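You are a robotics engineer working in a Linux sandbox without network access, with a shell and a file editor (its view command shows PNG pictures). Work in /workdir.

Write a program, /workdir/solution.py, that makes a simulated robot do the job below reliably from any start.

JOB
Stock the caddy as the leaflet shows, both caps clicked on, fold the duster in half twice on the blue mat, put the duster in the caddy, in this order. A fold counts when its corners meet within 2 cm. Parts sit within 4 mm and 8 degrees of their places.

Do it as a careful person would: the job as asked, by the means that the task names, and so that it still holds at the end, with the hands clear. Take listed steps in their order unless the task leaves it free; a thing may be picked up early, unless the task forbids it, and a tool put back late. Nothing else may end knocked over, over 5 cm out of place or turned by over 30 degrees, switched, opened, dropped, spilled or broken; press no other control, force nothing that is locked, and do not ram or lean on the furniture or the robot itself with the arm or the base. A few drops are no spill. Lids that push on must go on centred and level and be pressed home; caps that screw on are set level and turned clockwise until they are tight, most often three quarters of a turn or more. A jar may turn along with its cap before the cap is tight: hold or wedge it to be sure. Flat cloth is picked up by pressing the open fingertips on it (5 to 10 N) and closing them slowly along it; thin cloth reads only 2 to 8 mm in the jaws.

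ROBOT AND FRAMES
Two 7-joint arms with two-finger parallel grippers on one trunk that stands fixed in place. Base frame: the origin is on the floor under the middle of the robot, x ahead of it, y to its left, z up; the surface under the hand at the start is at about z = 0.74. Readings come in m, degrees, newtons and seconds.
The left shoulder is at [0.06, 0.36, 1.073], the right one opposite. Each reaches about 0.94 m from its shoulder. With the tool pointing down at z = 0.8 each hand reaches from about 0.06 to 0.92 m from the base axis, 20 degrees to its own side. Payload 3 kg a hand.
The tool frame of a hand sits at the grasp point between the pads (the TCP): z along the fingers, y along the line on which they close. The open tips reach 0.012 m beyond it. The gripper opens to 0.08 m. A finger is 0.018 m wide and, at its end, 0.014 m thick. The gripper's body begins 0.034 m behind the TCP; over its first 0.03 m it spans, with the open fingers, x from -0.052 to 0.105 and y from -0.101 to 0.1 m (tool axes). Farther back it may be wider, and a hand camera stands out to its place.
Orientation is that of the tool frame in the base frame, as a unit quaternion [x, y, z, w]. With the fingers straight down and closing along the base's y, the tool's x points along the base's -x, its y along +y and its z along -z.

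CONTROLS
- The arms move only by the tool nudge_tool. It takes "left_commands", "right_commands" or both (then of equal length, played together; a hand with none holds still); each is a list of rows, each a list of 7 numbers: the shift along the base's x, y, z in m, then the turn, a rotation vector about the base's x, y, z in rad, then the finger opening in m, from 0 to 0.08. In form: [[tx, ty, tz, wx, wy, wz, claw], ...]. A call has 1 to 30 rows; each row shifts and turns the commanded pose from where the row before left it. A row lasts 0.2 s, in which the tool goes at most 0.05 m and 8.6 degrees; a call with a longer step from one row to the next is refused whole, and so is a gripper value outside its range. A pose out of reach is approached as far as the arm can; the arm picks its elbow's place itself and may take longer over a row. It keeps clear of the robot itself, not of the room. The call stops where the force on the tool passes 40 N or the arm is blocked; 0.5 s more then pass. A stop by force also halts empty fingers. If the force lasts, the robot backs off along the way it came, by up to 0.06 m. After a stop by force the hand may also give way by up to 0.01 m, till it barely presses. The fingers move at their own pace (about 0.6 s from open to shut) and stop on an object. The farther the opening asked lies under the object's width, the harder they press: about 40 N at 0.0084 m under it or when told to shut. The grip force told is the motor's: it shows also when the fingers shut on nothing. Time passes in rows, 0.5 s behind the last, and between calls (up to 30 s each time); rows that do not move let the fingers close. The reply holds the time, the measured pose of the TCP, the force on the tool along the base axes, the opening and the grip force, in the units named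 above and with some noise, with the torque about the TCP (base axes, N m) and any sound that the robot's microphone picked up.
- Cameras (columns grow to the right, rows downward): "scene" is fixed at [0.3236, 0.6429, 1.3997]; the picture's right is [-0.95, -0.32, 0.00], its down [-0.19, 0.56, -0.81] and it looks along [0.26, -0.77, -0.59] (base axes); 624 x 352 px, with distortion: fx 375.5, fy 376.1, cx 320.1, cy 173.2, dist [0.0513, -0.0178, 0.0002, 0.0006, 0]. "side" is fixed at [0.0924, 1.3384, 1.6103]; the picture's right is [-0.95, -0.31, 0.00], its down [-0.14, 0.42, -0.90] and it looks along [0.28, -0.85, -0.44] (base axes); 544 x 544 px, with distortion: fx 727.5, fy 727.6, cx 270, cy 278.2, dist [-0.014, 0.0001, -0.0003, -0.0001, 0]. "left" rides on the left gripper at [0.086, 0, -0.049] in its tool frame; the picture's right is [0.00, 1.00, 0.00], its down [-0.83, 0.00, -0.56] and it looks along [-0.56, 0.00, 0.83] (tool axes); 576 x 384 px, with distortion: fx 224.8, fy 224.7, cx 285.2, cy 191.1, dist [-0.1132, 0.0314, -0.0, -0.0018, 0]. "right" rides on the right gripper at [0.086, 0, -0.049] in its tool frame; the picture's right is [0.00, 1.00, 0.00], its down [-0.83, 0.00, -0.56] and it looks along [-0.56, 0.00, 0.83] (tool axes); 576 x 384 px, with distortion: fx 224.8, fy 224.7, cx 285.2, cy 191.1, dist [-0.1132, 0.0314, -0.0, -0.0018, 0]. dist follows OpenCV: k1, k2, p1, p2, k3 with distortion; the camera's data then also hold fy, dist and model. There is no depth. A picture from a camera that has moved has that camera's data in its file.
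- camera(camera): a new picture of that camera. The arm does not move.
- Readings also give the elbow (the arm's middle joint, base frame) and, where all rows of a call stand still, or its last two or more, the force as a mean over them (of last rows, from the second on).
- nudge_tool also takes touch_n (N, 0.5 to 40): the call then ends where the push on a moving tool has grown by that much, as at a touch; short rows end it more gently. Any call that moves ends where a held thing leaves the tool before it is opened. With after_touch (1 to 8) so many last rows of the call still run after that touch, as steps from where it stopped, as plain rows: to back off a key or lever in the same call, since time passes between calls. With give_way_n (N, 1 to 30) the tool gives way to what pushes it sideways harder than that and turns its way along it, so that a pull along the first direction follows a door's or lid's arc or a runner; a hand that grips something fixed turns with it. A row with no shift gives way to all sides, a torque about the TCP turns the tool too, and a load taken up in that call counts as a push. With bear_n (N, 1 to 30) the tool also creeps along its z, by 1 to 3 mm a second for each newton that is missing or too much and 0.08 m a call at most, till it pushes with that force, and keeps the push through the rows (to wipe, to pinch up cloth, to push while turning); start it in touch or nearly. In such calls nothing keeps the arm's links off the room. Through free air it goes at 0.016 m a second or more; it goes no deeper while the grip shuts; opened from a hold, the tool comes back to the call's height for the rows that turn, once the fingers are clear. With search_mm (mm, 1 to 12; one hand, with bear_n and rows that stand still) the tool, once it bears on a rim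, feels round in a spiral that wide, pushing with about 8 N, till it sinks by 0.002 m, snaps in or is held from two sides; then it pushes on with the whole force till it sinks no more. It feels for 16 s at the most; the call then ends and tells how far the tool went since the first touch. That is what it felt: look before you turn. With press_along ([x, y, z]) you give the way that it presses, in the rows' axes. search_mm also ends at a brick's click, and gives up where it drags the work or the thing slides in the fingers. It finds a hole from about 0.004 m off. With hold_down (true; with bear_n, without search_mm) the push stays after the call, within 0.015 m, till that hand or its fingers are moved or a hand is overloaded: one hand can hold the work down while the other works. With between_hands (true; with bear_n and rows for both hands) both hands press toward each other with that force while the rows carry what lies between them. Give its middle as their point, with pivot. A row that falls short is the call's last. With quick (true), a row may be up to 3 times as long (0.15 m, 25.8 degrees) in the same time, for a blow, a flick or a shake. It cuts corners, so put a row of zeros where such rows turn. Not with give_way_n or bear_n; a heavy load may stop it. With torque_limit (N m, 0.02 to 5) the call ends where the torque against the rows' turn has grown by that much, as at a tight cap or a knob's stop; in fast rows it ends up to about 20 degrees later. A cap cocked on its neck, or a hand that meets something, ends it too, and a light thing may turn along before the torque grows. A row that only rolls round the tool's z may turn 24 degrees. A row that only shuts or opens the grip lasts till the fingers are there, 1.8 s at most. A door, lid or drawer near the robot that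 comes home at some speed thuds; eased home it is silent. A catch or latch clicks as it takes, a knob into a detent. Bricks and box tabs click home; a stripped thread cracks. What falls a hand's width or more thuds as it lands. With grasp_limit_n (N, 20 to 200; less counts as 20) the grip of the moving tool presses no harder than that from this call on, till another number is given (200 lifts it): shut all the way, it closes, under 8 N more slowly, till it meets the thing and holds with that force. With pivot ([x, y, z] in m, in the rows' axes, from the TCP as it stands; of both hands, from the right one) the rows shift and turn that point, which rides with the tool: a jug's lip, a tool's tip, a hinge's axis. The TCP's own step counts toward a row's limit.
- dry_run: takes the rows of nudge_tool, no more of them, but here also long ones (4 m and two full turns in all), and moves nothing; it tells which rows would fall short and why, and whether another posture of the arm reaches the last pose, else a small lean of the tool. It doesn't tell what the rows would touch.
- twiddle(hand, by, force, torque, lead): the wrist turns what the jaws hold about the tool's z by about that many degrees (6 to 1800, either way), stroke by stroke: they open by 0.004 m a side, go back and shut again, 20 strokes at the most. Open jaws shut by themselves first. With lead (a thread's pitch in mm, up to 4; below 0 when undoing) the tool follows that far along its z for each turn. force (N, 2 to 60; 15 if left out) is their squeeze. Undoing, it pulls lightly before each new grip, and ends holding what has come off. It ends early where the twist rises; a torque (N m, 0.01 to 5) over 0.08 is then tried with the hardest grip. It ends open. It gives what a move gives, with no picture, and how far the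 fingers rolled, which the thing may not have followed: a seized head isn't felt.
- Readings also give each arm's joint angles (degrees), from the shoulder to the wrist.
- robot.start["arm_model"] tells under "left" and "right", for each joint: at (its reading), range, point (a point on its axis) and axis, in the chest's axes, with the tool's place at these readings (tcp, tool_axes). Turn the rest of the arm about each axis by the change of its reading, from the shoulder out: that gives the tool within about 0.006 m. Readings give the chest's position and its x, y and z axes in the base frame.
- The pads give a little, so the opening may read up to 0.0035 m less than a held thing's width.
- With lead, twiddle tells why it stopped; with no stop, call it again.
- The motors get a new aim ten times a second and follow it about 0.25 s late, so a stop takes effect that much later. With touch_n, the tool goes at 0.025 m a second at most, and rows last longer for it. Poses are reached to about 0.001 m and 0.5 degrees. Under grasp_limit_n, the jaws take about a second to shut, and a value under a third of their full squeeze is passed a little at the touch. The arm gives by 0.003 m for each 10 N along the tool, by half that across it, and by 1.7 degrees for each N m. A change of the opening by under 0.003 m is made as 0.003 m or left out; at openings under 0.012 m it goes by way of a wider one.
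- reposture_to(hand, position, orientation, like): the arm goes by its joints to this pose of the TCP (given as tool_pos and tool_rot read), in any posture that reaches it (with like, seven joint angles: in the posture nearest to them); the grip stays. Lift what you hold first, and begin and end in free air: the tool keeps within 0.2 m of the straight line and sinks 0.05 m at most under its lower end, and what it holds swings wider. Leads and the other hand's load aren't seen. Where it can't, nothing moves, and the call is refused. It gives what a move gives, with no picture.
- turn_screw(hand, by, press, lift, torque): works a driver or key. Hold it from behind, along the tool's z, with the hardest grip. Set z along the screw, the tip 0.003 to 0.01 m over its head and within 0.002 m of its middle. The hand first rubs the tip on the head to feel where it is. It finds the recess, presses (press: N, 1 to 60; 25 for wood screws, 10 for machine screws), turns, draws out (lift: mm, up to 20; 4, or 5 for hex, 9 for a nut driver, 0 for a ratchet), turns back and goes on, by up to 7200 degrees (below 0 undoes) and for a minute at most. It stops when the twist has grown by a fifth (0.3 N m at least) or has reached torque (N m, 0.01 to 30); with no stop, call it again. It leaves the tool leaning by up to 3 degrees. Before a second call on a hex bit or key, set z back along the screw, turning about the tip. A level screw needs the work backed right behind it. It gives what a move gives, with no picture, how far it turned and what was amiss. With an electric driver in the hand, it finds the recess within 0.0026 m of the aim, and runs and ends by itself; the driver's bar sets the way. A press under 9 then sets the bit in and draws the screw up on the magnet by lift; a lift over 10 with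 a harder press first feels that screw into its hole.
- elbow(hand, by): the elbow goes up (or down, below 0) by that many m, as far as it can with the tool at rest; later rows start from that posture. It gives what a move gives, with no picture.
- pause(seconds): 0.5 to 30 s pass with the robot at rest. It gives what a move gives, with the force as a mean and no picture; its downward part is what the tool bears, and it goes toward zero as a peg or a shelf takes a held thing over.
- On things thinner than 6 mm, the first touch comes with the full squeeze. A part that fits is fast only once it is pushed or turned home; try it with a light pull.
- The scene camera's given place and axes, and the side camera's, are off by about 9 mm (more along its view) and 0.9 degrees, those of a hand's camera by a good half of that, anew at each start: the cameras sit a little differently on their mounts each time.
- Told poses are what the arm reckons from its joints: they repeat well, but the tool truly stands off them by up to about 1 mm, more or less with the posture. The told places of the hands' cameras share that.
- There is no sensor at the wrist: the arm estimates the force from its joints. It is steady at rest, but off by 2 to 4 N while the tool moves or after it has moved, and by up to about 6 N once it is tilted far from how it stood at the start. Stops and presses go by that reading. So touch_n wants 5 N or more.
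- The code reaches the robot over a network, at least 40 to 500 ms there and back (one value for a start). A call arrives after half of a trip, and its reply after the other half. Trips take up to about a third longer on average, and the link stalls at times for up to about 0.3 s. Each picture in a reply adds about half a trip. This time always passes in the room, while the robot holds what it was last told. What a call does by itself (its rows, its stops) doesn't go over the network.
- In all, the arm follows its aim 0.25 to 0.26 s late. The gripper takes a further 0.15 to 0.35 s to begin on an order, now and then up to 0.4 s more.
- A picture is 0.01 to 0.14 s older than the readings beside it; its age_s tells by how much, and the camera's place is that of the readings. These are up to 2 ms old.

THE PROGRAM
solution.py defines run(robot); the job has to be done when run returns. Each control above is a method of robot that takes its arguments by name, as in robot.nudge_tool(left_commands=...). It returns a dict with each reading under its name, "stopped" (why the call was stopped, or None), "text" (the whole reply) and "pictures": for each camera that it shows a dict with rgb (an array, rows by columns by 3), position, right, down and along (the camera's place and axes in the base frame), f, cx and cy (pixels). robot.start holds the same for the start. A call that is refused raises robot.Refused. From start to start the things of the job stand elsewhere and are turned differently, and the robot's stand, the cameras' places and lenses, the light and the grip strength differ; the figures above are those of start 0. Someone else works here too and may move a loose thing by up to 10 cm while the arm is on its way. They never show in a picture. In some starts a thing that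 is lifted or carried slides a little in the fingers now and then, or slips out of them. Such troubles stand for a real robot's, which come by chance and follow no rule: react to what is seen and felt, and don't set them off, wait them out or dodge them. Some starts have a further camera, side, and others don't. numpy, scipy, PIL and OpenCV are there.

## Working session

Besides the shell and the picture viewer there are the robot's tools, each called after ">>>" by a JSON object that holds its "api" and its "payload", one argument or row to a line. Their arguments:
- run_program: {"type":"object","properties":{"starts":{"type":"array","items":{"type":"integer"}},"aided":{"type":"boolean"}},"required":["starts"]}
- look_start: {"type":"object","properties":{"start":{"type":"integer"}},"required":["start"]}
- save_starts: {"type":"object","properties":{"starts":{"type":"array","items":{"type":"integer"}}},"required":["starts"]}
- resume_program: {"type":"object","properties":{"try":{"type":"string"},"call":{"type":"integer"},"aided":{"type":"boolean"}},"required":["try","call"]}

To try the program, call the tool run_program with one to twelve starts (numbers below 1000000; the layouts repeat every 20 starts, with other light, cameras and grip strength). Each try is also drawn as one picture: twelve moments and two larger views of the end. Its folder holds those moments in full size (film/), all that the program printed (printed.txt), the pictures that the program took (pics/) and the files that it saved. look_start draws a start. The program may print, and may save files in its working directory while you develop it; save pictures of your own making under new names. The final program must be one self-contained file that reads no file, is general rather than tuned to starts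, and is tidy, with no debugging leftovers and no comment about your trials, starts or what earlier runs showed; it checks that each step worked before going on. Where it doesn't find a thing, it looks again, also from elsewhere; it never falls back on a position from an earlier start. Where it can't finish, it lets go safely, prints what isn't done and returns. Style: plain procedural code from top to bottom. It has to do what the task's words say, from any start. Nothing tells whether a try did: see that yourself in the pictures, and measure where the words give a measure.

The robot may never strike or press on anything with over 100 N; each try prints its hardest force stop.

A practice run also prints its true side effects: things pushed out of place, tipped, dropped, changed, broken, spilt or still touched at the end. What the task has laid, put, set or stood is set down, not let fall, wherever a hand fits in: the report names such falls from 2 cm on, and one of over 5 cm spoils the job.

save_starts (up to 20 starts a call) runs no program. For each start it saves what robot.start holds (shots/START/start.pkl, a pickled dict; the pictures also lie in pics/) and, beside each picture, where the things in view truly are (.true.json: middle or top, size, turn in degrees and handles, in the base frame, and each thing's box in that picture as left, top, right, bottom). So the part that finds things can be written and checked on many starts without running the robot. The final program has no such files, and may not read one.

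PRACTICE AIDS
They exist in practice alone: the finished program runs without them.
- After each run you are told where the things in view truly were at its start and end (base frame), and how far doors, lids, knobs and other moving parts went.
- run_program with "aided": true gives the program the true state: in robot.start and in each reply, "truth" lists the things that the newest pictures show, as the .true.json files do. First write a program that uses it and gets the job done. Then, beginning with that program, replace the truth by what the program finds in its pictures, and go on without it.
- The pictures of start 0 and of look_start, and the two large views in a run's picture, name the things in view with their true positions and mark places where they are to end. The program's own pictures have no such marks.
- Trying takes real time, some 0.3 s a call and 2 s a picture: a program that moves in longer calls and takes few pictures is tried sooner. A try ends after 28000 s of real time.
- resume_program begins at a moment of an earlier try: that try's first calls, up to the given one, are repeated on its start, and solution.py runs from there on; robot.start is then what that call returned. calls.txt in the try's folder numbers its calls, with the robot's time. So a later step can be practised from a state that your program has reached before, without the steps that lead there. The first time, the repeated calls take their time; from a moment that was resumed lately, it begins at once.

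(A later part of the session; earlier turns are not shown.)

```bash
cd /workdir && cat src/a_motion.py src/d_stock.py
```

```text
"""Stocks the cleaning caddy, spreads and folds the duster and lays it in the caddy."""
import cv2
import numpy as np
from scipy import ndimage
from scipy.optimize import least_squares
from scipy.spatial.transform import Rotation

TABLE = 0.74
UP = np.array([0.0, 0.0, 1.0])
DOWN = Rotation.from_quat([0, 1, 0, 0])
OPEN = 0.08
TIP = 0.012                      # from the TCP to the fingertips
HANDS = ("left", "right")
SHOULDERS = {"left": np.array([0.06, 0.36, 1.073]), "right": np.array([0.06, -0.36, 1.073])}


# ---------------------------------------------------------------- moving the hands

def at(xy, height):
    """The point that lies so high above the table."""
    return np.array([xy[0], xy[1], TABLE + height])


def unit(v):
    return np.asarray(v, float) / max(np.linalg.norm(v), 1e-9)


def heading(degrees):
    return np.array([np.cos(np.radians(degrees)), np.sin(np.radians(degrees))])


def bearing(v):
    return np.degrees(np.arctan2(v[1], v[0]))


def wrap(degrees, period=360):
    return (degrees + period / 2) % period - period / 2


def facing(yaw, lean=0.0, roll=0.0):
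    """Fingers down and the camera looking toward yaw; lean swings the fingertips that way."""
    return Rotation.from_euler("ZYX", [yaw, -lean, roll], degrees=True) * DOWN


def tool_pos(job, hand):
    return np.array(job["now"][hand + "_tool_pos"])


def tool_rot(job, hand):
    return Rotation.from_quat(job["now"][hand + "_tool_rot"])


def tool_angles(job, hand):
    """The yaw, lean and roll that facing() takes."""
    yaw, pitch, roll = (tool_rot(job, hand) * DOWN.inv()).as_euler("ZYX", degrees=True)
    middle = middle_yaw(hand, tool_pos(job, hand))
    return np.array([middle + wrap(yaw - middle), -pitch, roll])


def middle_yaw(hand, place):
    """The yaw at which the last joint is in the middle of its range."""
    return bearing(place[:2] - SHOULDERS[hand][:2]) + (45 if hand == "right" else -45)


def jaw_width(job, hand):
    return job["now"][hand + "_gripper_width"]


def tool_force(job, hand):
    return np.array(job["now"][hand + "_wrist_force"])


def play(job, rows, **options):
    """Plays rows ({hand: rows}) in as many calls as it takes; returns why they stopped, or None."""
    count = len(next(iter(rows.values())))
    for first in range(0, count, 30):
        commands = {hand + "_commands": [[float(v) for v in row] for row in own[first:first + 30]]
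                    for hand, own in rows.items()}
        job["now"] = job["robot"].nudge_tool(**commands, **options)
        for hand in rows:
            job["claw"][hand] = commands[hand + "_commands"][-1][6]
        job["heard"] += str(job["now"].get("heard", ""))
        if job["now"]["stopped"]:
            return job["now"]["stopped"]
    return None


def follow(job, paths, step=0.04, claw=None, rest=0, **options):
    """Leads the hands together through their waypoints, {hand: [(place, angles or None), ...]}."""
    rows = {hand: [] for hand in paths}
    place = {hand: tool_pos(job, hand) for hand in paths}
    angles = {hand: tool_angles(job, hand) for hand in paths}
    opening = {hand: job["claw"][hand] if claw is None else claw for hand in paths}
    for leg in zip(*paths.values()):
        shift, turn = {}, {}
        for hand, (goal, goal_angles) in zip(paths, leg):
            shift[hand] = goal - place[hand]
            turn[hand] = np.zeros(3)
            if goal_angles is not None:
                turn[hand] = np.append(goal_angles, [0, 0])[:3] - angles[hand]
        count = int(max(max(np.linalg.norm(shift[h]) / step, np.abs(turn[h]).sum() / 8.2) for h in paths)) + 1
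        for hand in paths:
            for _ in range(count):
                before = facing(*angles[hand])
                angles[hand] = angles[hand] + turn[hand] / count
                swing = (facing(*angles[hand]) * before.inv()).as_rotvec()
                rows[hand].append([*shift[hand] / count, *swing, opening[hand]])
            place[hand] = place[hand] + shift[hand]
    for hand in paths:
        rows[hand] += [[0] * 6 + [opening[hand]]] * rest
    return play(job, rows, **options)


def move(job, hand, place, angles=None, **options):
    return follow(job, {hand: [(np.asarray(place, float), angles)]}, **options)


def shift(job, hand, by, **options):
    return move(job, hand, tool_pos(job, hand) + by, **options)


def lift_to(job, hands, height, **options):
    follow(job, {hand: [(at(tool_pos(job, hand), height), None)] for hand in hands}, **options)


def set_claw(job, hands, opening, rows=2, **options):
    return play(job, {hand: [[0] * 6 + [opening]] * rows for hand in hands}, **options)


def tuck_elbow(job, hand):
    """Brings the elbow back where it has swung to a side; the tool stays."""
    outward = 1 if hand == "right" else -1
    joints = np.array(job["now"][hand + "_joint angles"], float)
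    if -28 < outward * joints[2] < 9:
        return None
    joints[[0, 2]] += (joints[2] + 12 * outward) * np.array([1, -1])
    try:
        job["now"] = job["robot"].reposture_to(hand=hand, position=tool_pos(job, hand).tolist(),
                                               orientation=tool_rot(job, hand).as_quat().tolist(), like=joints.tolist())
    except job["robot"].Refused:
        return None
    return job["now"]["stopped"]


# ---------------------------------------------------------------- keeping the hand clear

# The hand as boxes in the tool frame: from x, to x, half the width in y, from and to how far behind the TCP.
HAND_BOXES = [(-0.024, 0.024, 0.103, 0.034, 0.11), (-0.033, 0.033, 0.103, 0.06, 0.15),
              (-0.053, 0.0, 0.022, 0.044, 0.1), (0.0, 0.107, 0.028, 0.038, 0.1)]
HAND_CORNERS = np.vstack([grid(box[:2], (-box[2], box[2]), (-box[3], -box[4])) for box in HAND_BOXES])
SHELF_CORNER = np.array([0.2, -0.03])            # of the shelves beside the table, from the mat's near right corner


def arm_points(hand, place, along):
    """Where the wrist and the elbow come to be, and the side to which the forearm bulges."""
    knuckle = place - 0.207 * along - SHOULDERS[hand]
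    outward = unit(knuckle - (knuckle @ along) * along)
    wrist = knuckle - 0.088 * outward
    span, way = np.linalg.norm(wrist), unit(wrist)
    ahead = (span ** 2 + 0.327 ** 2 - 0.393 ** 2) / (2 * span)
    elbow = ahead * way + np.sqrt(max(0.327 ** 2 - ahead ** 2, 0)) * unit(UP - way[2] * way)
    return wrist + SHOULDERS[hand], elbow + SHOULDERS[hand], np.cross(along, outward) * np.sign(SHOULDERS[hand][1])


def spare_reach(hand, place, angles):
    """How far the arm is from being stretched or folded up in this pose; negative where it cannot take it."""
    yaw, lean = np.append(angles, 0)[:2]
    if abs(yaw - middle_yaw(hand, place)) > 150 - abs(lean):
        return -1.0
    wrist = arm_points(hand, place, facing(*np.ravel(angles)).apply(UP))[0]
    span = np.linalg.norm(wrist - SHOULDERS[hand])
    return min(0.705 - span, span - 0.24)


def wrist_bend(hand, place, angles):
    """By how many degrees the hand is bent down from the forearm; a straight wrist presses unsteadily."""
    along = facing(*angles).apply(UP)
    wrist, elbow, _ = arm_points(hand, place, along)
    plane = np.array([-UP, unit((wrist - SHOULDERS[hand]) * (1, 1, 0))])
    return bearing(plane @ (wrist - elbow)) - bearing(plane @ along) - 12


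def wrist_balls(hand, place, along):
    """Balls (x, y, z, radius) that fill the wrist and the forearm."""
    wrist, elbow, bulge = arm_points(hand, place, along)
    forearm = ((0, 0, 0.06), (0.075, 0, 0.056), (0.075, 0.07, 0.045), (0.06, 0.14, 0.042), (0, 0.2, 0.065))
    return np.array([(*(place - behind * along), 0.048) for behind in (0.13, 0.16, 0.19, 0.22, 0.25)]
                    + [(*(wrist + aside * bulge + back * unit(elbow - wrist)), radius) for aside, back, radius in forearm])


def arm_balls(hand, place, angles):
    """The whole hand and forearm as balls, for the other hand to keep clear of."""
    turn = facing(*np.ravel(angles))
    skin = np.vstack([grid(np.linspace(low, high, 3), np.linspace(-half, half, int(half / 0.015) + 1), (-near, -far))
                      for low, high, half, near, far in HAND_BOXES])
    return np.vstack([np.c_[place + turn.apply(skin), np.zeros(len(skin))],
                      wrist_balls(hand, place, turn.apply(UP)) + (0, 0, 0, 0.022)])


def clearance(hand, place, angles, opening, points):
    """How near the hand and the forearm come to points or balls."""
    turn = facing(*np.ravel(angles))
    local = turn.inv().apply(points[:, :3] - place)
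    fingers = [(-0.01, 0.01, opening / 2 + 0.015, -TIP, 0.01), (-0.012, 0.012, opening / 2 + 0.028, 0.01, 0.04)]
    gaps = [np.linalg.norm(points[:, :3] - ball[:3], axis=1) - ball[3] for ball in wrist_balls(hand, place, turn.apply(UP))]
    for low, high, half, near, far in HAND_BOXES + fingers:
        outside = np.abs(local - ((low + high) / 2, 0, -(near + far) / 2)) - ((high - low) / 2, half, (far - near) / 2)
        gaps.append(np.linalg.norm(np.maximum(outside, 0), axis=1) + np.minimum(outside.max(axis=1), 0))
    return np.min(gaps - points[:, 3:].sum(axis=1), initial=1.0)


def room_around(job, hand, place, angles, opening, points):
    """How near the arm comes to the points, the table and the shelves."""
    turn = facing(*np.ravel(angles))
    wrist, elbow, _ = arm_points(hand, place, turn.apply(UP))
    corners = place + turn.apply(HAND_CORNERS)
    beyond = on_mat(job, np.vstack([corners, place - 0.26 * turn.apply(UP), wrist])) - SHELF_CORNER
    shelves = np.linalg.norm(np.maximum(beyond, 0), axis=1) + np.minimum(beyond.max(axis=1), 0)
    shelves[-2:] -= 0.052
    post = np.linalg.norm(on_mat(job, elbow) - SHELF_CORNER + 0.02) - 0.17
    return min(clearance(hand, place, angles, opening, points), shelves.min(), post, corners[:, 2].min() - TABLE)


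def obstacles(job, but=()):
    """Points on the leaflet, the post of the shelves, the caddy and the parts."""
    board = board_points(np.linspace(-LEAFLET_HALF, LEAFLET_HALF, 22), np.linspace(0, 1, 16))
    prop = np.array([(0.193 - 0.1 * k, y, 0.185 * k) for y in (-0.19, 0.19) for k in np.linspace(0, 1, 8)])
    post = grid(*SHELF_CORNER, np.arange(0, 0.7, 0.015))
    rim = np.linspace(-0.09, 0.09, 13)
    caddy = np.vstack([grid(np.linspace(-0.032, 0.032, 5), rim, BLOCK_TOP), grid(TRAY_MIDDLE - 0.09, rim, 0.02),
                       grid(TRAY_MIDDLE + rim, (-0.09, 0.09), 0.02)])
    points = [placed(np.vstack([board, prop]), job["leaflet"]), placed(post, job["mat"]), placed(caddy, job["caddy"])]
    return np.vstack(points + [hull_of(name, *pose) for name, pose in job["parts"].items() if name not in but])


def travel(job, hand, goal, angles, claw=None):
    """Goes up, across and down to the goal, on a way that keeps clear of everything; returns why it stopped."""
    angles = np.append(angles, [0, 0])[:3]
    start, start_angles, points = tool_pos(job, hand), tool_angles(job, hand), obstacles(job)
    inward = unit(mat_point(job, 0.1, 0.35) - (start + goal)[:2] / 2)
    ways = []
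    for extra, aside in ((0, 0), (0.05, 0), (0, 0.07), (0.1, 0), (0.05, 0.07), (0.05, 0.14), (0.16, 0), (0.22, 0.07)):
        height = min(max(start[2], goal[2], TABLE + 0.13) + extra, max(start[2], goal[2], TABLE + 0.36)) - TABLE
        way = [(at(start, height), start_angles), (at(goal, height), angles), (goal, angles)]
        if aside:
            way[1:1] = [(at(start[:2] + aside * inward, height), start_angles), (at(goal[:2] + aside * inward, height), angles)]
        gaps = [room_around(job, hand, first + k * (last - first), first_angles + k * (last_angles - first_angles), OPEN, points)
                for (first, first_angles), (last, last_angles) in zip(way, way[1:-1]) for k in np.linspace(0, 1, 13)]
        ways.append((min(gaps), way))
        if min(gaps) >= min(0.012, gaps[0] - 0.002, gaps[-1] - 0.002):
            break
    return follow(job, {hand: max(ways, key=lambda way: way[0])[1]}, claw=claw, rest=1) or tuck_elbow(job, hand)


def park(job, hand):
    """Takes a hand out of the other's way."""
    if hand == "left":
        place = at((max(0.45, job["mat"][0] + 0.1), max(mat_point(job, 0, MAT_SIZE[1])[1] + 0.22, 0.38)), 0.3)
    else:
        place = at((0.45, job["mat"][1] + 0.14), 0.3)
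    if np.linalg.norm(tool_pos(job, hand) - place) > 0.05:
        travel(job, hand, place, -70 if hand == "left" else 45)


def look_from(job, xy, height, yaw, lean=0.0):
    """A picture of the right hand's camera from about this pose, drawn toward the open mat where need be."""
    points, inward = obstacles(job), unit(mat_point(job, 0.15, 0.35) - xy[:2])
    for k in range(16):
        place = at(xy[:2] + 0.015 * k * inward, height)
        if room_around(job, "right", place, (yaw, lean), OPEN, points) > 0.015 and spare_reach("right", place, (yaw, lean)) > 0:
            break
    travel(job, "right", place, (yaw, lean))
    return look(job, "right")


def best_angles(job, place, opening, but, leans, lift):
    """The yaw and lean with which the right hand has most room at a place and above it."""
    points = obstacles(job, but)
    points = points[np.linalg.norm(points[:, :2] - place[:2], axis=1) < 0.35]
    yaw_now, outward = tool_angles(job, "right")[0], middle_yaw("right", place) - 45

    def merit(angles):
        reach = min(spare_reach("right", place + rise * UP, angles) for rise in (0, lift))
        if reach < 0:
            return reach - 1
        room = min(room_around(job, "right", place + rise * UP, angles, opening, points) for rise in (0, lift / 2, lift))
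        from_duster = clearance("right", place, angles, opening, job["heap"])
        bumps = sum(np.linalg.norm(place[:2] - spot[:2]) < 0.03 and np.abs(angles - tried).max() < 25 for spot, tried in job["bumps"])
        return (min(room, 0.016) + 0.3 * min(from_duster, 0.012) + 0.2 * min(reach, 0.015) - 1e-4 * abs(angles[1])
                - 1e-5 * abs(angles[0] - yaw_now) - 4e-5 * max(abs(angles[0] - outward) - 80, 0) - 0.02 * bumps)

    return max(grid(outward + np.arange(-105, 186, 7.5), leans), key=merit)


# ---------------------------------------------------------------- stocking the caddy

LOW_GRIP = 0.016                 # the height at which leaning fingers just clear the table


def find_heap(job, views):
    """Points inside the crumpled duster."""
    points = placed(grid(np.arange(0, 0.5, 0.012), np.arange(0, MAT_SIZE[1], 0.012), (0.005, 0.02, 0.035, 0.05)), job["mat"])
    pixels = [project(view, points)[:, None] for view in views]
    seen = np.array([sample(view["masks"]["seen"], own)[:, 0] for view, own in zip(views, pixels)])
    yellow = np.array([sample(view["masks"]["yellow"], own)[:, 0] for view, own in zip(views, pixels)])
    return points[(yellow * seen).sum(axis=0) > np.maximum(0.8 * seen.sum(axis=0), 1.5)]


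def survey(job):
    """Finds the mat, the leaflet, the caddy and the parts, and how the right hand's camera sits on its mount."""
    views = [make_view(job, hand, job["now"]["pictures"][hand]) for hand in HANDS]
< truncated lines 312-361 >
...b, [view], name, foot, 0.12)
            print("  moved?", name, pose[0].round(4), round(rating, 2))  # dev
            if rating > 0.55:
                job["parts"][name] = pose


def search_part(job, name):
    """Looks for a part from one place after another, and from close by at what may be it; returns its foot and axis."""
    views = []
    for ahead, left, yaw in ((0.14, 0.36, 0), (0.28, 0.2, 0), (0.24, 0.42, -60), (0.2, 0.36, 80), (0.08, 0.2, 20), (0.14, 0.55, 0)):
        views.append(look_from(job, mat_point(job, ahead, left), 0.24, yaw))
        if len(views) < 2:
            continue
        pose, rating = find_resting(job, views, name, mat_point(job, 0.3, 0.33), 0.38)
        if rating > 0.05:
            middle = hull_of(name, *pose).mean(axis=0)[:2]
            close = [look_from(job, middle - 0.05 * heading(turn), 0.135, turn) for turn in (-10, 80)]
            pose, rating = find_resting(job, close, name, middle, 0.04)
            print("  search", name, pose[0].round(4), round(rating, 2))  # dev
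            if rating > 0.22:
                return open_end_first(close, name, *pose) if "on" in PARTS[name] else pose
    raise RuntimeError(f"the {name} was not found")


def room_to_work(job, place, angles, opening, points):
    return min(spare_reach("right", place, angles), room_around(job, "right", place, angles, opening, points))


def set_aside(job, name, turn, lean, height):
    """Sets the held part down on a free spot, with the hand so high and its yaw turned by so much from across the arm."""
    def merit(spot, across):
        yaw = bearing(spot - SHOULDERS["right"]) + across
        poses = [(at(spot, height), (yaw + turn, lean))] + [(at(spot, LOW_GRIP), (yaw, -45))] * (height < 0.04)
        room = min(min(2 * spare_reach("right", *pose), clearance("right", *pose, OPEN, points)) for pose in poses)
        around = np.linalg.norm((points - spot)[:, :2], axis=1).min() - max(PARTS[name]["grip"] / 1000, 0.03)
        return min(room, around, 0.03) + 0.15 * min(on_mat(job, spot)[0], 0.16) - 5e-5 * abs(across - 90), spot, yaw + turn

    points = np.vstack([obstacles(job), job["heap"]])
    spots = placed(grid(np.arange(0.07, 0.35, 0.03), np.arange(0.25, 0.65, 0.03), 0), job["mat"])
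    _, spot, yaw = max((merit(spot, across) for spot in spots for across in (90, 120, 145)), key=lambda option: option[0])
    print("  aside", spot.round(3), round(_, 3), round(yaw), lean, height)  # dev
    lift_to(job, ["right"], height + 0.12, step=0.02)
    if still_held(job):
        travel(job, "right", at(spot, height + 0.03), (yaw, lean))
    if still_held(job):
        lift_to(job, ["right"], height, step=0.004, touch_n=6)
    set_claw(job, ["right"], PARTS[name]["radius"] / 500 + 0.03)
    lift_to(job, ["right"], 0.135, step=0.02)


def turn_part(job, name, foot, axis):
    """Turns a fallen part a quarter toward upright, or else lays it where there is room for that."""
    def room(option):
        places = [at(foot + option[0] * axis, LOW_GRIP + rise) for rise in (0, 0.06, 0.12)]
        return min(0.012, *(room_to_work(job, place, option[1:], opening, points) for place in places))

    grip, opening = PARTS[name]["grip"] / 1000, PARTS[name]["radius"] / 500 + 0.01
    points, upside_down = np.vstack([obstacles(job), job["heap"]]), axis[2] < -0.5
    yaws = np.arange(180, -91, -15) if upside_down else bearing(axis) + np.array([-360, 0, 360])
    best = max(grid(grip, yaws, -45), key=room)
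    if room(best) > 0.005:
        turn, height = 0, 0.03 if upside_down else max(grip, 0.02)
        lean = np.interp(height, (0.02, 0.054), (27, 45))          # as far as the camera stays off the table
    else:
        best = max(grid(grip * np.array([0.7, 1, 0.4, 0.15]), np.append(yaws, yaws + 180), (0, 10, -15, 20, -30)), key=room)
        turn, height, lean = 0 if best[1] in yaws else -180, LOW_GRIP, best[2]
    place = at(foot + best[0] * axis, LOW_GRIP)
    print("  turn", name, place.round(4), axis.round(2), best[1:].round(), round(room(best), 3))  # dev
    if not travel(job, "right", at(place, 0.135), best[1:], opening):
        move(job, "right", place, best[1:], step=0.005, touch_n=10)
    if np.linalg.norm(tool_pos(job, "right") - place) < 0.008:
        set_claw(job, ["right"], 0, grasp_limit_n=30)
        print("  gripped", jaw_width(job, "right"), tool_pos(job, "right"), tool_angles(job, "right").round())  # dev
        set_aside(job, name, turn, lean, height)


def recover_part(job, name):
    """Finds a lost part, and stands it upright if it has fallen over."""
    for _ in range(8):
        foot, axis = search_part(job, name)
        if axis[2] > 0.5:
            job["parts"][name] = (foot, axis)
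            return
        turn_part(job, name, foot, axis)
    raise RuntimeError(f"the {name} has fallen over and cannot be stood upright")


def seat_of(job, name):
    """Where the foot of a part belongs."""
    part = PARTS[name]
    if "on" in part:
        return seat_of(job, part["on"]) + part["seat"] / 1000 * UP
    return placed([(0, HOLES[part["hole"]][0], FLOOR)], job["caddy"])[0]


def pick_part(job, name):
    """Grips a standing part; returns its foot and axis in the tool frame, or None."""
    part = PARTS[name]
    width, grip = part["radius"] / 500, part["grip"] / 1000
    opening = width + 0.018
    hover = max(0.125, part["height"] / 1000 + 0.035)
    for _ in range(4):
        if name not in job["parts"]:
            recover_part(job, name)
        before = {other: pose[0] for other, pose in job["parts"].items()}
        angles = best_angles(job, at(before[name], grip), opening, [name], (0, 10, 20, 30, -15, -30), 0.12)
        side = heading(angles[0] + 90)
        side = 0.05 * side * np.sign(side @ (mat_point(job, 0.15, 0.35) - before[name][:2])) * (angles[1] < -10)
        travel(job, "right", at(before[name][:2] + side, hover), angles, opening)
        view = look(job, "right")
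        update_things(job, view)
        pose, rating = find_standing(job, [view], name, job["parts"][name][0], 0.02)
        print("hover", name, angles.round(), pose[0].round(4), round(rating, 2))  # dev
        if rating < (0.22 if np.linalg.norm(pose[0] - before[name]) < 0.003 else 0.4):
            del job["parts"][name]
            continue
        job["parts"][name] = pose
        if all(np.linalg.norm(job["parts"][other][0] - foot) < 0.006 for other, foot in before.items()):
            break
    else:
        return None

    grip = max(grip, 0.014 + 0.006 * abs(np.sin(np.radians(angles[1]))))
    if follow(job, {"right": [(at(pose[0], hover), angles), (at(pose[0], grip), angles)]}, step=0.02, rest=1):
        job["bumps"].append((pose[0], angles))
        return None
    set_claw(job, ["right"], 0, grasp_limit_n=24 if "on" in part else 30)
    print("  grip", tool_pos(job, "right"), jaw_width(job, "right"))  # dev
    if abs(jaw_width(job, "right") - width + 0.001) > 0.004:
        set_claw(job, ["right"], opening)
        return None
    del job["parts"][name]
    into_tool = tool_rot(job, "right").inv()
    return into_tool.apply(pose[0] - tool_pos(job, "right")) * (1, 0, 1), unit(into_tool.apply(UP) * (1, 0, 1))


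def held_pose(job, held):
    return tool_pos(job, "right") + tool_rot(job, "right").apply(held[0]), tool_rot(job, "right").apply(held[1])


def still_held(job):
    return jaw_width(job, "right") > 0.008


def track_held(job, view, name, held):
    """How the part lies in the fingers now: it may have slid or swung between the pads."""
    def slid(values):
        values = np.asarray(values, float)
        swing = Rotation.from_rotvec(values[..., 3:] * (0, 1, 0), degrees=True)
        return swing.apply(held[0]) + values[..., :3], swing.apply(held[1])

    def pose_of(values):
        return held_pose(job, slid(values))

    (foot, axis), share = fit_part(job, [view], name, pose_of, [np.zeros(4)], (0.0005, 0.0003, 0.0015, 0.3))
    first = share  # dev
    if share < 0.8:
        rough, _ = best_pose(lambda values: rate_part([view], name, *pose_of(values))[0],
                             (0, 0, 0.004, 0), (0.009, 0, 0.021, 40), (0.003, 1, 0.003, 5))
        starts = [rough + (x, 0, -0.6 * x, swing) for x in (-0.004, 0, 0.004) for swing in (-6, 0, 6)]
        starts += [(0, 0, down, swing) for down in (0, 0.003, 0.006) for swing in (-6, 0, 6)]
        moved, moved_share = fit_part(job, [view], name, pose_of, starts, (0.002, 0.0003, 0.003, 6))
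        if moved_share > share + 0.12:
            (foot, axis), share = moved, moved_share
    into_tool = tool_rot(job, "right").inv()
    new = into_tool.apply(foot - tool_pos(job, "right")), into_tool.apply(axis)
    print("  held", round(first, 2), round(share, 2), ((new[0] - held[0]) * 1000).round(1), (57.3 * (new[1] - held[1])).round(1))  # dev
    return new, share


def bring_over(held, goal, yaw):
    """The hand's place and angles that set the held part upright with its foot at the goal."""
    angles = (yaw, np.degrees(np.arctan2(-held[1][0], -held[1][2])))
    return goal - facing(*angles).apply(held[0]), angles


def push_home(job, name, held, seat):
    """Lowers the part into its hole or clicks the cap on; returns whether it is home."""
    def left_to_go():
        return held_pose(job, held)[0][2] - seat[2]

    is_cap = "on" in PARTS[name]
    job["heard"] = ""
    shift(job, "right", -(left_to_go() + 0.004) * UP, step=0.0025, touch_n=6)
    print("  touch", round(left_to_go(), 4), job["heard"], ((held_pose(job, held)[0] - seat) * 1000).round(1))  # dev
    if left_to_go() > 0.006:
        play(job, {"right": [[0] * 7] * 4}, bear_n=6, search_mm=4, press_along=[0, 0, -1])
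        shift(job, "right", -(left_to_go() + 0.004) * UP, step=0.0025, touch_n=6)
        print("  searched", round(left_to_go(), 4), job["heard"], ((held_pose(job, held)[0] - seat) * 1000).round(1))  # dev
    if is_cap and "snap" not in job["heard"] and left_to_go() < 0.006:
        shift(job, "right", -(left_to_go() + 0.011) * UP, step=0.0015, touch_n=28)
        print("  pressed", round(left_to_go(), 4), job["heard"])  # dev
    return "snap" in job["heard"] if is_cap else left_to_go() < 0.006


def is_seated(job, view, name):
    """Whether the view shows the part in its place."""
    seat = seat_of(job, name)
    (foot, _), share = fit_part(job, [view], name, lambda xy: (np.append(xy, seat[2]), UP), [seat[:2]], (0.003, 0.003), BLOCK_TOP + 0.003)
    coloured = "on" not in PARTS[name] or rate_part([view], name, foot, UP)[0][0] > 0.22
    print("  seated", name, ((foot - seat) * 1000).round(1), coloured, round(share, 2))  # dev
    return coloured and share > 0.5 and np.linalg.norm(foot - seat) < 0.008


def place_part(job, name, held):
    """Carries the held part to its place and lets go of it there, or else sets it aside; returns whether it went home."""
    part, home = PARTS[name], False
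    base = part.get("on")
    opening = part["radius"] / 500 + (0.03 if base else 0.012)
    mouth = (PARTS[base]["height"] - part["seat"]) / 1000 if base else BLOCK_TOP - FLOOR
    shift(job, "right", (TABLE + 0.118 - held_pose(job, held)[0][2]) * UP, step=0.025)
    for _ in range(4):
        if not still_held(job):
            break
        place, (_, lean) = bring_over(held, seat_of(job, name), 0)
        yaw = best_angles(job, at(seat_of(job, name), place[2] - TABLE), opening, [base], [lean], 0.06)[0]
        if travel(job, "right", *bring_over(held, seat_of(job, name) + (mouth + 0.015) * UP, yaw)) and still_held(job):
            job["bumps"].append((seat_of(job, name), (yaw, lean)))
            continue
        if not still_held(job):
            break
        view, planned = look(job, "right"), seat_of(job, name)
        held, _ = track_held(job, view, name, held)
        job["parts"][name] = held_pose(job, held)
        update_things(job, view, name)
        del job["parts"][name]
        seat = seat_of(job, name)
        print("  over", yaw.round(), job["caddy"].round(4))  # dev
        if np.linalg.norm(seat - planned) > 0.008:
            continue
        move(job, "right", *bring_over(held, seat + (mouth + 0.003) * UP, yaw), step=0.006, rest=1)
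        home = push_home(job, name, held, seat)
        if home:
            break
        shift(job, "right", (mouth + 0.02) * UP, step=0.01)
    else:
        set_aside(job, name, 0, min(lean, 25), part["grip"] / 1000)
        return False
    set_claw(job, ["right"], opening)
    move(job, "right", at(tool_pos(job, "right"), max(0.135, tool_pos(job, "right")[2] - TABLE)), step=0.02, rest=1)
    return home


def press_cap(job, name):
    """Presses a cap that lies loose on its neck home with the fingertips."""
    place = seat_of(job, name) + (PARTS[name]["height"] / 1000 + TIP) * UP
    angles = best_angles(job, place, 0.002, [name, PARTS[name]["on"]], (0, 10, 20, -15), 0.05)
    if not travel(job, "right", place + (TIP + 0.015) * UP - facing(*angles).apply(TIP * UP), angles, 0.002):
        shift(job, "right", -0.028 * UP, step=0.0015, touch_n=28)
    print("  press_cap", job["now"].get("heard"), (1000 * (tool_pos(job, "right") - place)).round(1), angles.round())  # dev
    lift_to(job, ["right"], 0.15, step=0.02, claw=OPEN)


def see_caddy(job, turn=None):
    """A view of the caddy, from where the hand is or from above it with the hand turned so far."""
    if turn is None:
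        view = look(job, "right")
    else:
        yaw = job["caddy"][2] + turn
        view = look_from(job, job["caddy"][:2] - 0.01 * heading(yaw), 0.15, yaw)
    update_things(job, view)
    return view


def stock_part(job, name):
    for _ in range(6):
        held = pick_part(job, name)
        if held is None:
            continue
        home = place_part(job, name, held)
        if any(is_seated(job, see_caddy(job, turn), name) for turn in ((None, 0, 50) if home else (0,))):
            if "on" in PARTS[name] and not home:
                press_cap(job, name)
            job["stocked"].append(name)
            job["parts"][name] = (seat_of(job, name), UP)
            return
    raise RuntimeError(f"the {name} is not in its place")


def check_stock(job):
    """Looks at the caddy anew, from several sides if need be; returns the parts that are not in their places."""
    park(job, "left")
    seen = set()
    for turn in (0, 35, 70):
        view = see_caddy(job, turn)
        for name in set(job["stocked"]) - seen:
            if is_seated(job, view, name):
                seen |= {name, PARTS[name].get("on", name)}
        if seen == set(job["stocked"]):
            break
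    for name in set(job["stocked"]) - seen:
        job["stocked"].remove(name)
        del job["parts"][name]
    return [name for name in PARTS if name not in seen]


def stock_caddy(job):
    missing = list(PARTS)
    for _ in range(3):
        for name in missing:
            stock_part(job, name)
        missing = check_stock(job)
        if not missing:
            return
    raise RuntimeError(f"the {missing[0]} does not stay in its place")
```

```bash
cd /workdir && cat src/t_all.py src/g_run.py src/t_common.py; cut -c1-260 runs/081_start454/printed.txt | head -70
```

```text
CYCLES=1
_push_home, _place_part = push_home, place_part
def push_home(job, name, held, seat):
    if name != 'tube cap': return _push_home(job, name, held, seat)
    job['heard']=''
    shift(job, "right", -(held_pose(job, held)[0][2] - seat[2] - 0.004) * UP, step=0.0025, touch_n=5); print('  loose', job['heard'])
    return True
def place_part(job, name, held):
    return _place_part(job, name, held) and name != 'tube cap'
def extra(job):
    def state(tag):
        look(job,'right'); C=np.array(job['T']['own_corners']); print('PAT',tag,cs(job),round(1000*gap_of(C[:,:2])),round(1000*gap_of(C))); return C
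    see_duster(job, FLOOR + 0.002); C=state('before')
    for inset,force in ((0.014,10),(0.03,10)):
        top=C[np.argmax(C[:,2]),:2]; spot=top+inset*unit(job['duster']-top)
        spot=placed([(*np.clip(in_caddy(job,spot[None])[0],(TRAY_MIDDLE-.066,-.062),(TRAY_MIDDLE+.066,.062)),0)],job['caddy'])[0,:2]
        plan = plan_hands(job, {"right": spot}, {"right": job["caddy"][2]}, 0.002, ANY_TURN)
        if plan and hover_over(job, {"right": spot}, plan[1], 0.002):
            press_on(job, ["right"], force); set_claw(job,['right'],0.002,5); lift_to(job, ["right"], 0.09, step=0.02, rest=3)
            C=state(str(((spot-top)*1000).round()))


# ---------------------------------------------------------------- the whole job

def clear_hands(job):
    """Sets down whatever the hands still hold, and takes them up and away."""
    holding = [hand for hand in HANDS if job["claw"][hand] == 0]
    if holding:
        lift_to(job, holding, 0.025, step=0.005, touch_n=6)
        let_go(job, holding, 0.05)
    for hand in HANDS:
        lift_to(job, [hand], max(0.25, tool_pos(job, hand)[2] - TABLE))


def run(robot):
    job = {"robot": robot, "now": robot.start, "claw": dict.fromkeys(HANDS, OPEN), "heard": "", "balance": {},
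           "mount": dict.fromkeys(HANDS, np.zeros(6)), "parts": {}, "stocked": [], "bumps": [], "tried": []}
    job["T"] = {}  # dev
    stowed = False
    try:
        survey(job)
        stock_caddy(job)
        dump(job); print("STOCKED", job["now"]["clock"])  # dev
        for tries_left in range(6, -1, -1):
            if fold_duster(job, strict=tries_left > 1):
                check_stock(job)
                stowed = stow_duster(job)
            if stowed and again(job): stowed = False  # dev
            if stowed:
                break
        check_stock(job)
        extra(job)  # dev
    except (RuntimeError, robot.Refused) as trouble:
        print(f"Stopped: {trouble}.")
    clear_hands(job)
    for name in PARTS:
        if name not in job["stocked"]:
            print(f"Not done: the {name} is not in its place.")
    if not stowed:
        print("Not done: the duster does not lie in the caddy with its corners together.")
    print("END", job["now"]["clock"], " " * 2500)  # dev

def say(job, tag, hand='right'):
    n=job['now']
    print(tag, n['clock'], n[hand+'_tool_pos'], n[hand+'_wrist_force'], n[hand+'_gripper_width'], n[hand+'_gripper_force'], (n['stopped'] or '')[:20])
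def begin(robot):
    return {'robot': robot, 'now': robot.start, 'claw': {h: (0.0 if robot.start[h+'_gripper_force']>3 else min(0.08,robot.start[h+'_gripper_width'])) for h in HANDS}, 'T': {}, 'heard':'',
      'balance':{}, 'mount':{h:np.zeros(6) for h in HANDS}, 'parts':{}, 'stocked':[], 'bumps':[], 'tried':[], 'heap':np.zeros((0,3))}
_play = play
def play(job, rows, **o):
    s = _play(job, rows, **o)
    if s and 'as much as was asked' not in s: print('STOP', job['now']['clock'], s[:80], '' if 'held thing' in s else [(job['now'][h+'_tool_pos'],job['now'][h+'_elbow'],job['now'][h+'_joint angles']) for h in rows])
    x={k:v for k,v in job['now'].items() if not k.startswith(('left_','right_','chest','text','clock','stopped','pict','truth','arm_m','head','stops so')) and 'joints allow' not in k}
    if x: print('NOTE', job['now']['clock'], x)
    return s
def dump(job):
    print('STATE', repr({k:(job[k].round(5).tolist()) for k in ('mat','leaflet','caddy')}|{'mount':job['mount']['right'].round(4).tolist()}))
def snap(job,cam):
    r=job['robot'].camera(camera=cam)
    for t in r.get('truth',[]):
        if t['name']=='duster': job['T']=t
    return r
_look=look
def look(job,hand):
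    real=job['robot']
    class Spy:
        def camera(self,camera):
            r=real.camera(camera=camera); job['rgb']=r['pictures'][camera]['rgb']
            for t in r.get('truth',[]):
                if t['name']=='duster': job['T']=t
            return r
    job['robot']=Spy()
    try: return _look(job,hand)
    finally: job['robot']=real
def report(job,outline):
    job['n']=job.get('n',0)+1
    Q=corners_of(outline); C=np.array(job['T'].get('own_corners',np.zeros((4,3))))[:,:2]
    gaps=[int(1000*np.linalg.norm(C[i]-C[k])) for i in range(4) for k in range(i) if np.linalg.norm(C[i]-C[k])<.1]
    print('SEE',job['n'],job['now']['clock'],job['T'].get('lies_open'),job['T'].get('top_z'),cs(job),'Q',str((Q*1000).round().astype(int).tolist()).replace(',',''),(sides_of(Q)*1000).round(),gaps)
    draw(job,outline,{},{})
def draw(job,outline,spots,angles,inward=None):
    if spots: print(' grip',{h:(spots[h].round(3).tolist(),np.round(angles[h]).tolist()) for h in spots})
    c=(outline.min(0)+outline.max(0))/2; t=np.arange(-0.2,0.2,0.00125)[:320]
    X=np.stack(np.broadcast_arrays(c[0]-t[:,None],c[1]-t[None,:],TABLE+0.002),-1)
    im=cv2.remap(job['rgb'][:,:,::-1].copy(),project(job['view'],X).astype(np.float32),None,cv2.INTER_CUBIC)
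    px=lambda p:(int(round((c[1]-p[1]+.2)*800)),int(round((c[0]-p[0]+.2)*800)))
    for p in outline[::3]: cv2.circle(im,px(p),0,(255,255,255),-1)
    for i,p in enumerate(job['T'].get('own_corners',[])): cv2.circle(im,px(p),2,(0,0,255),-1); cv2.putText(im,str(i),px(p),0,.4,(0,0,255))
    for h,p in spots.items():
        d=heading(angles[h][0]+90)*0.015; cv2.line(im,px(p-d),px(p+d),(255,0,0) if h=='left' else (0,160,0),2)
    cv2.imwrite(f"see{job['n']:02d}.png",im)
    np.savez(f"see{job['n']:02d}.npz",outline=outline,corners=np.array(job['T'].get('own_corners',[])))
def restore(job,st):
    for k in ('mat','leaflet','caddy'): job[k]=np.array(st[k])
    job['mount']['right']=np.array(st['mount']); job['stocked']=list(PARTS); job['parts']={n:(seat_of(job,n),UP) for n in PARTS}
    job['duster']=mat_point(job,0.16,0.5)

ST0={'mat':[0.40096,-0.51544,0.24],'leaflet':[0.85336,-0.1006,3.24],'caddy':[0.66621,-0.38576,-0.154],'mount':[0.5074,-0.5396,-6.2138,0.3376,0.5252,-0.4082]}
def corners(job): return np.array(job['T']['own_corners'])[:,:2]
def cs(job): return ' '.join('(%d %d %d)'%tuple(np.round((np.array(c)-(0,0,TABLE))*1000)) for c in job['T'].get('own_corners',[]))
def shot(job,*hands):
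    for h in hands: snap(job,h); job['k']=job.get('k',0)+1
    print('  C',job['now']['clock'],cs(job),[((tool_pos(job,h)-(0,0,TABLE))*1000).round().astype(int).tolist() for h in hands if h in HANDS])
ST65={'mat': [0.4012, -0.566, 0.2], 'leaflet': [0.77987, -0.16947, 0.8], 'caddy': [0.6852, -0.46599, 0.6997], 'mount': [-2.5823, 1.8713, 1.4882, 0.5059, -0.0078, -0.2412]}
ST30={'mat': [0.4488, -0.5168, -0.13333], 'leaflet': [0.86785, -0.08232, 0.13333], 'caddy': [0.61677, -0.43639, -97.46314], 'mount': [2.3467, 0.7201, 8.7258, 0.2787, -0.5084, -0.4847]}
ST31={'mat': [0.1984, -0.5168, -0.06667], 'leaflet': [0.65084, -0.12531, 0.73333], 'caddy': [0.46602, -0.38559, 0.04623], 'mount': [-2.3548, 5.9405, -3.1353, 0.3147, -0.094, -0.0953]}
ST58={'mat': [0.349, -0.5666, -0.2], 'leaflet': [0.79432, -0.18014, 0.0], 'caddy': [0.50188, -0.48377, -92.15363], 'mount': [-0.9503, -2.4721, 5.1102, -0.4904, 0.2965, -0.0078]}
def keep(job,v,c,level,ways,found):
    job['m']=job.get('m',0)+1; C=np.array(job['T'].get('own_corners',np.zeros((4,3)))); G=C[:,None]-C
    np.savez_compressed(f"close{job['m']:02d}.npz",c=c[3],level=level,ways=ways,corners=C,rgb=job['rgb'],place=v['place'],axes=v['axes'],lens=v['lens'],dist=v['dist'],balance=np.append(*job['balance']['right']))
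    print('GAP',job['m'],round(1000*np.linalg.norm(found[:,None]-found,axis=2).max(initial=0),1),'xy',round(1000*np.linalg.norm(G[...,:2],axis=2).max()),'3d',round(1000*np.linalg.norm(G,axis=2).max()))
def again(job):
    job['cycles']=job.get('cycles',0)+1; print('STOWED',job['now']['clock'])
    return job['cycles']<CYCLES and job['now']['clock']<1000
def resumed(robot):
    job=begin(robot); job['t0']=min(POINTS,key=lambda t:abs(t-robot.start['clock'])); restore(job,POINTS[job['t0']]); dump(job)
    job['duster']=(tool_pos(job,'right')+tool_rot(job,'right').apply(CAMERA_PLACE))[:2]
    return job
def rel(job):
    if 'truth' not in job['robot'].start: return
    snap(job,'right'); C=np.array(job['T']['own_corners'])*1000; print('   rel',(C[:,1]-C[2,1]).round(),(C[:,0]-C[2,0]).round(),C[:,2]-740,'trail',round(C[2,1]-1000*tool_pos(job,'right')[1]),jaw_width(job,'right'))
calib [ 0.661 -0.433  6.395  1.518  0.228  6.774 -0.066 -0.518 -0.138] 0.99
screen spray [ 0.8801 -0.4774  0.74  ] 0.75
spray cap [ 0.7265 -0.2437  0.74  ] 0.73
swab tube [ 0.7871 -0.3607  0.74  ] 0.79
tube cap [ 0.6417 -0.2554  0.74  ] 0.66
dusting brush [ 0.6764 -0.1455  0.74  ] 0.86
key cleaner [ 0.7651 -0.3214  0.74  ] 0.86
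hover screen spray [14. 20.] [ 0.879  -0.4784  0.74  ] 0.85
  grip [ 0.8794 -0.4786  0.8039] 0.0312
  held 0.75 0.75 [-0.9  0.1  0.7] [ 0.2 -0.  -0.1]
  over 14.0 [ 0.6611 -0.4325  6.385 ]
  touch -0.0001  [ 0.2 -0.9 -0.1]
  seated screen spray [ 0.3 -1.   0. ] True 0.93
caddy sought [ 0.6772038  -0.41228529 26.45249946] 0.1792452830188679
hover spray cap [-20.   0.] [ 0.7274 -0.2441  0.74  ] 0.92
  grip [ 0.7277 -0.2443  0.7573] 0.0244
  held 0.9 0.9 [ 0.1  0.2 -1.2] [-0.2 -0.   0. ]
  over -23.0 [ 0.6613 -0.4329  6.4461]
NOTE 77.6 {'heard': 'snap'}
  touch 0.0007 snap [ 0.5 -0.3  0.7]
  seated spray cap [ 1.8 -2.1  0. ] False 0.19
  seated spray cap [ 4.4 -3.1  0. ] False 0.21
  seated spray cap [-0.4  1.2  0. ] False 0.19
NOTE 89.4 {'heard': 'thud'}
    standing [ 0.5274 -0.2465  0.74  ] 0.49 0.51
    lying [ 0.5199 -0.2386  0.7525] -46 0.5 0.88
    standing [ 0.5238 -0.2468  0.74  ] 0.73 0.32
    lying [ 0.5391 -0.2574  0.7525] 131 0.98 0.61
  search spray cap [ 0.5391 -0.2574  0.7525] 0.36
    hollow 0.1
  turn spray cap [ 0.5278 -0.2446  0.756 ] [-0.66  0.75  0.  ] [131. -45.] 0.01
  gripped 0.0244 [ 0.5284 -0.2453  0.7568] [131. -45.  -0.]
  aside [ 0.499 -0.196  0.74 ] 0.045 110 27.0 0.02
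STOP 127.5 stopped in row 17 (right hand): the force on the tool passed its limit at 40 N ( [([0.4999, -0.194, 0.8293], [0.2261, -0.326, 1.352], [8.3, 16.7, 7.0, 137.9, 44.1, 37.1, -133.7])]
NOTE 127.5 {'heard': 'pop'}
NOTE 128.6 {'heard': 'snap'}
    standing [ 0.4686 -0.1233  0.74  ] 0.41 0.37
    lying [ 0.4745 -0.1364  0.7525] 112 0.46 0.77
    standing [ 0.4664 -0.1242  0.74  ] 0.6 0.39
    lying [ 0.4779 -0.1366  0.7525] 118 0.87 0.63
  search spray cap [ 0.4779 -0.1366  0.7525] 0.35
    hollow -0.04
  turn spray cap [ 0.4714 -0.1241  0.756 ] [ 0.47 -0.88 -0.  ] [-62.   0.] 0.012
  gripped 0.0242 [ 0.4721 -0.123   0.7551] [-62.  -0.  -0.]
  aside [ 0.559 -0.226  0.74 ] 0.051 160 0.0 0.016
    standing [ 0.5563 -0.2238  0.74  ] 0.53 0.48
    lying [ 0.5561 -0.2377  0.7525] 72 0.78 0.65
    standing [ 0.5561 -0.2244  0.74  ] 0.55 0.4
    lying [ 0.5685 -0.2263  0.7525] 160 0.93 0.54
  search spray cap [ 0.5685 -0.2263  0.7525] 0.27
    hollow -0.1
  turn spray cap [ 0.5525 -0.2203  0.756 ] [-0.94  0.35  0.  ] [160. -45.] 0.01
    standing [ 0.5584 -0.2246  0.74  ] 0.64 0.51
    lying [ 0.5686 -0.2263  0.7525] 168 0.78 0.56
    standing [ 0.5564 -0.2237  0.74  ] 0.5 0.45
    lying [ 0.5686 -0.2266  0.7525] 160 0.85 0.61
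  search spray cap [ 0.5686 -0.2266  0.7525] 0.31
    hollow -0.12
  turn spray cap [ 0.5526 -0.2208  0.756 ] [-0.94  0.34  0.  ] [160. -45.] 0.01
    standing [ 0.5641 -0.2264  0.74  ] 0.53 0.43
    lying [ 0.5643 -0.2131  0.7525] -108 0.79 0.64
    standing [ 0.5564 -0.2237  0.74  ] 0.52 0.4
    lying [ 0.5682 -0.2268  0.7525] 157 0.91 0.52
  search spray cap [ 0.5682 -0.2268  0.7525] 0.24
    hollow -0.1
  turn spray cap [ 0.5526 -0.2201  0.756 ] [-0.92  0.39  0.  ] [157. -45.] 0.01
    standing [ 0.5587 -0.2249  0.74  ] 0.62 0.48
    lying [ 0.5685 -0.2265  0.7525] 167 0.76 0.66
    standing [ 0.556  -0.2241  0.74  ] 0.52 0.44
    lying [ 0.5686 -0.2266  0.7525] 160 0.92 0.6
```

```bash
cd /workdir && sed -n 1,60p runs/081_start454/calls.txt | cut -c1-250; ls runs/081_start454/pics | head -60
```

```text
1 1.3 s nudge_tool
2 3.9 s nudge_tool
3 4.0 s camera
4 4.3 s camera
5 7.8 s nudge_tool
6 9.6 s reposture_to
7 9.7 s camera
8 12.0 s nudge_tool
9 12.1 s camera
10 14.2 s nudge_tool
11 14.3 s camera
12 18.1 s nudge_tool
13 18.2 s camera
14 21.6 s nudge_tool
15 21.7 s camera
16 23.4 s nudge_tool
17 23.5 s camera
18 26.9 s nudge_tool
19 28.2 s reposture_to
20 28.3 s camera
21 39.6 s nudge_tool
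22 39.7 s camera
23 42.4 s nudge_tool
24 44.0 s nudge_tool
25 45.6 s nudge_tool
26 48.6 s nudge_tool
27 48.7 s camera
28 53.8 s nudge_tool
29 56.8 s nudge_tool
30 58.2 s nudge_tool
31 59.8 s nudge_tool
32 59.9 s camera
33 63.7 s nudge_tool
34 63.8 s camera
35 66.9 s nudge_tool
36 68.7 s nudge_tool
37 70.3 s nudge_tool
38 72.5 s nudge_tool
39 72.6 s camera
40 74.3 s nudge_tool
41 77.6 s nudge_tool
42 79.0 s nudge_tool
43 80.4 s nudge_tool
44 80.5 s camera
45 82.8 s nudge_tool
46 82.9 s camera
47 85.9 s nudge_tool
48 86.1 s camera
49 89.4 s nudge_tool
50 89.5 s camera
51 92.1 s nudge_tool
52 92.2 s camera
53 99.3 s nudge_tool
54 99.4 s camera
55 103.0 s nudge_tool
56 103.1 s camera
57 113.8 s nudge_tool
58 119.2 s nudge_tool
59 120.8 s nudge_tool
60 123.7 s nudge_tool
000_left.json
000_left.png
000_right.json
000_right.png
000_scene.json
000_scene.png
000_side.json
000_side.png
003_left.json
003_left.png
004_right.json
004_right.png
008_right.json
008_right.png
010_right.json
010_right.png
013_right.json
013_right.png
015_right.json
015_right.png
018_right.json
018_right.png
020_right.json
020_right.png
024_right.json
024_right.png
027_right.json
027_right.png
033_right.json
033_right.png
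040_right.json
040_right.png
042_right.json
042_right.png
049_right.json
049_right.png
055_right.json
055_right.png
058_right.json
058_right.png
060_right.json
060_right.png
063_right.json
063_right.png
065_right.json
065_right.png
068_right.json
068_right.png
070_right.json
070_right.png
085_right.json
085_right.png
088_right.json
088_right.png
092_right.json
092_right.png
094_right.json
094_right.png
110_right.json
110_right.png
```

```bash
cd /workdir && cut -c1-200 runs/081_start430/printed.txt | sed -n 8,60p
```

```text
hover screen spray [46.  0.] [ 0.8107 -0.2446  0.74  ] 0.85
  grip [ 0.8109 -0.2451  0.804 ] 0.0312
  held 0.82 0.82 [ 0.7  0.  -0.2] [-0.1  0.   0. ]
  over 30.0 [  0.6181  -0.4363 -97.1911]
  touch 0.0002  [-0.6  0.4  0.2]
  seated screen spray [-0.3  0.9  0. ] True 0.85
hover spray cap [29.  0.] [ 0.7789 -0.1843  0.74  ] 0.75
  grip [ 0.7783 -0.1843  0.7568] 0.024
  held 1.0 1.0 [ 0.3 -0.1 -1. ] [ 0. -0. -0.]
  over 30.0 [  0.6179  -0.4364 -97.2005]
  touch 0.0018  [0.  0.3 1.8]
NOTE 92.1 {'heard': 'snap'}
  pressed 0.0004 snap
  seated spray cap [1.5 0.9 0. ] True 0.86
hover swab tube [46. 10.] [ 0.8617 -0.3501  0.74  ] 0.97
  grip [ 0.8614 -0.3495  0.7938] 0.0253
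STOP 107.3 stopped in row 4 (right hand): the held thing left the tool; the commanded pose  
  seated swab tube [-0.4  4.8  0. ] True 0.6
hover tube cap [87.  0.] [ 0.5967 -0.1705  0.74  ] 0.46
  grip [ 0.5964 -0.1706  0.7541] 0.026
  held 1.0 1.0 [ 0.4 -0.  -1.4] [-0.3  0.   0. ]
  over -45.0 [  0.6182  -0.4365 -97.1714]
  loose 
  seated tube cap [-2.2  1.4  0. ] False 0.41
    standing [ 0.8746 -0.3506  0.74  ] 0.3 0.47
    lying [ 0.8695 -0.3649  0.7535] 78 0.49 0.66
    standing [ 0.8685 -0.3496  0.74  ] 0.45 0.44
    lying [ 0.8632 -0.3599  0.7535] 119 0.77 0.56
  search tube cap [ 0.8632 -0.3599  0.7535] 0.24
    hollow -0.12
  turn tube cap [ 0.8597 -0.3536  0.756 ] [ 0.49 -0.87 -0.  ] [-61.   0.] -0.015
    standing [ 0.8993 -0.3718  0.74  ] 0.47 0.53
    lying [ 0.8722 -0.3623  0.7535] 90 0.73 0.53
    standing [ 0.8629 -0.3418  0.74  ] 0.44 0.43
    lying [ 0.8743 -0.351   0.7535] 159 0.97 0.57
  search tube cap [ 0.8743 -0.351   0.7535] 0.31
    hollow 0.19
  turn tube cap [ 0.8651 -0.3476  0.756 ] [-0.94  0.35  0.  ] [159. -30.] 0.001
    standing [ 0.9036 -0.3737  0.74  ] 0.47 0.48
    lying [ 0.8704 -0.3704  0.7535] 60 0.75 0.61
    standing [ 0.8686 -0.3488  0.74  ] 0.45 0.47
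    lying [ 0.872  -0.3508  0.7535] 170 0.82 0.56
  search tube cap [ 0.872  -0.3508  0.7535] 0.25
    hollow -0.17
  turn tube cap [ 0.8623 -0.3492  0.756 ] [-0.99  0.17  0.  ] [170. -15.] 0.006
    standing [ 0.9032 -0.3737  0.74  ] 0.47 0.4
    lying [ 0.8634 -0.351   0.7535] -26 0.71 0.6
    standing [ 0.866 -0.327  0.74 ] 0.48 0.43
    lying [ 0.8737 -0.3524  0.7535] 164 0.77 0.53
  search tube cap [ 0.8737 -0.3524  0.7535] 0.22
    standing [ 0.8994 -0.3704  0.74  ] 0.32 0.47
    lying [ 0.8625 -0.36    0.7535] 33 0.5 0.59
    standing [ 0.8666 -0.3268  0.74  ] 0.45 0.41
```

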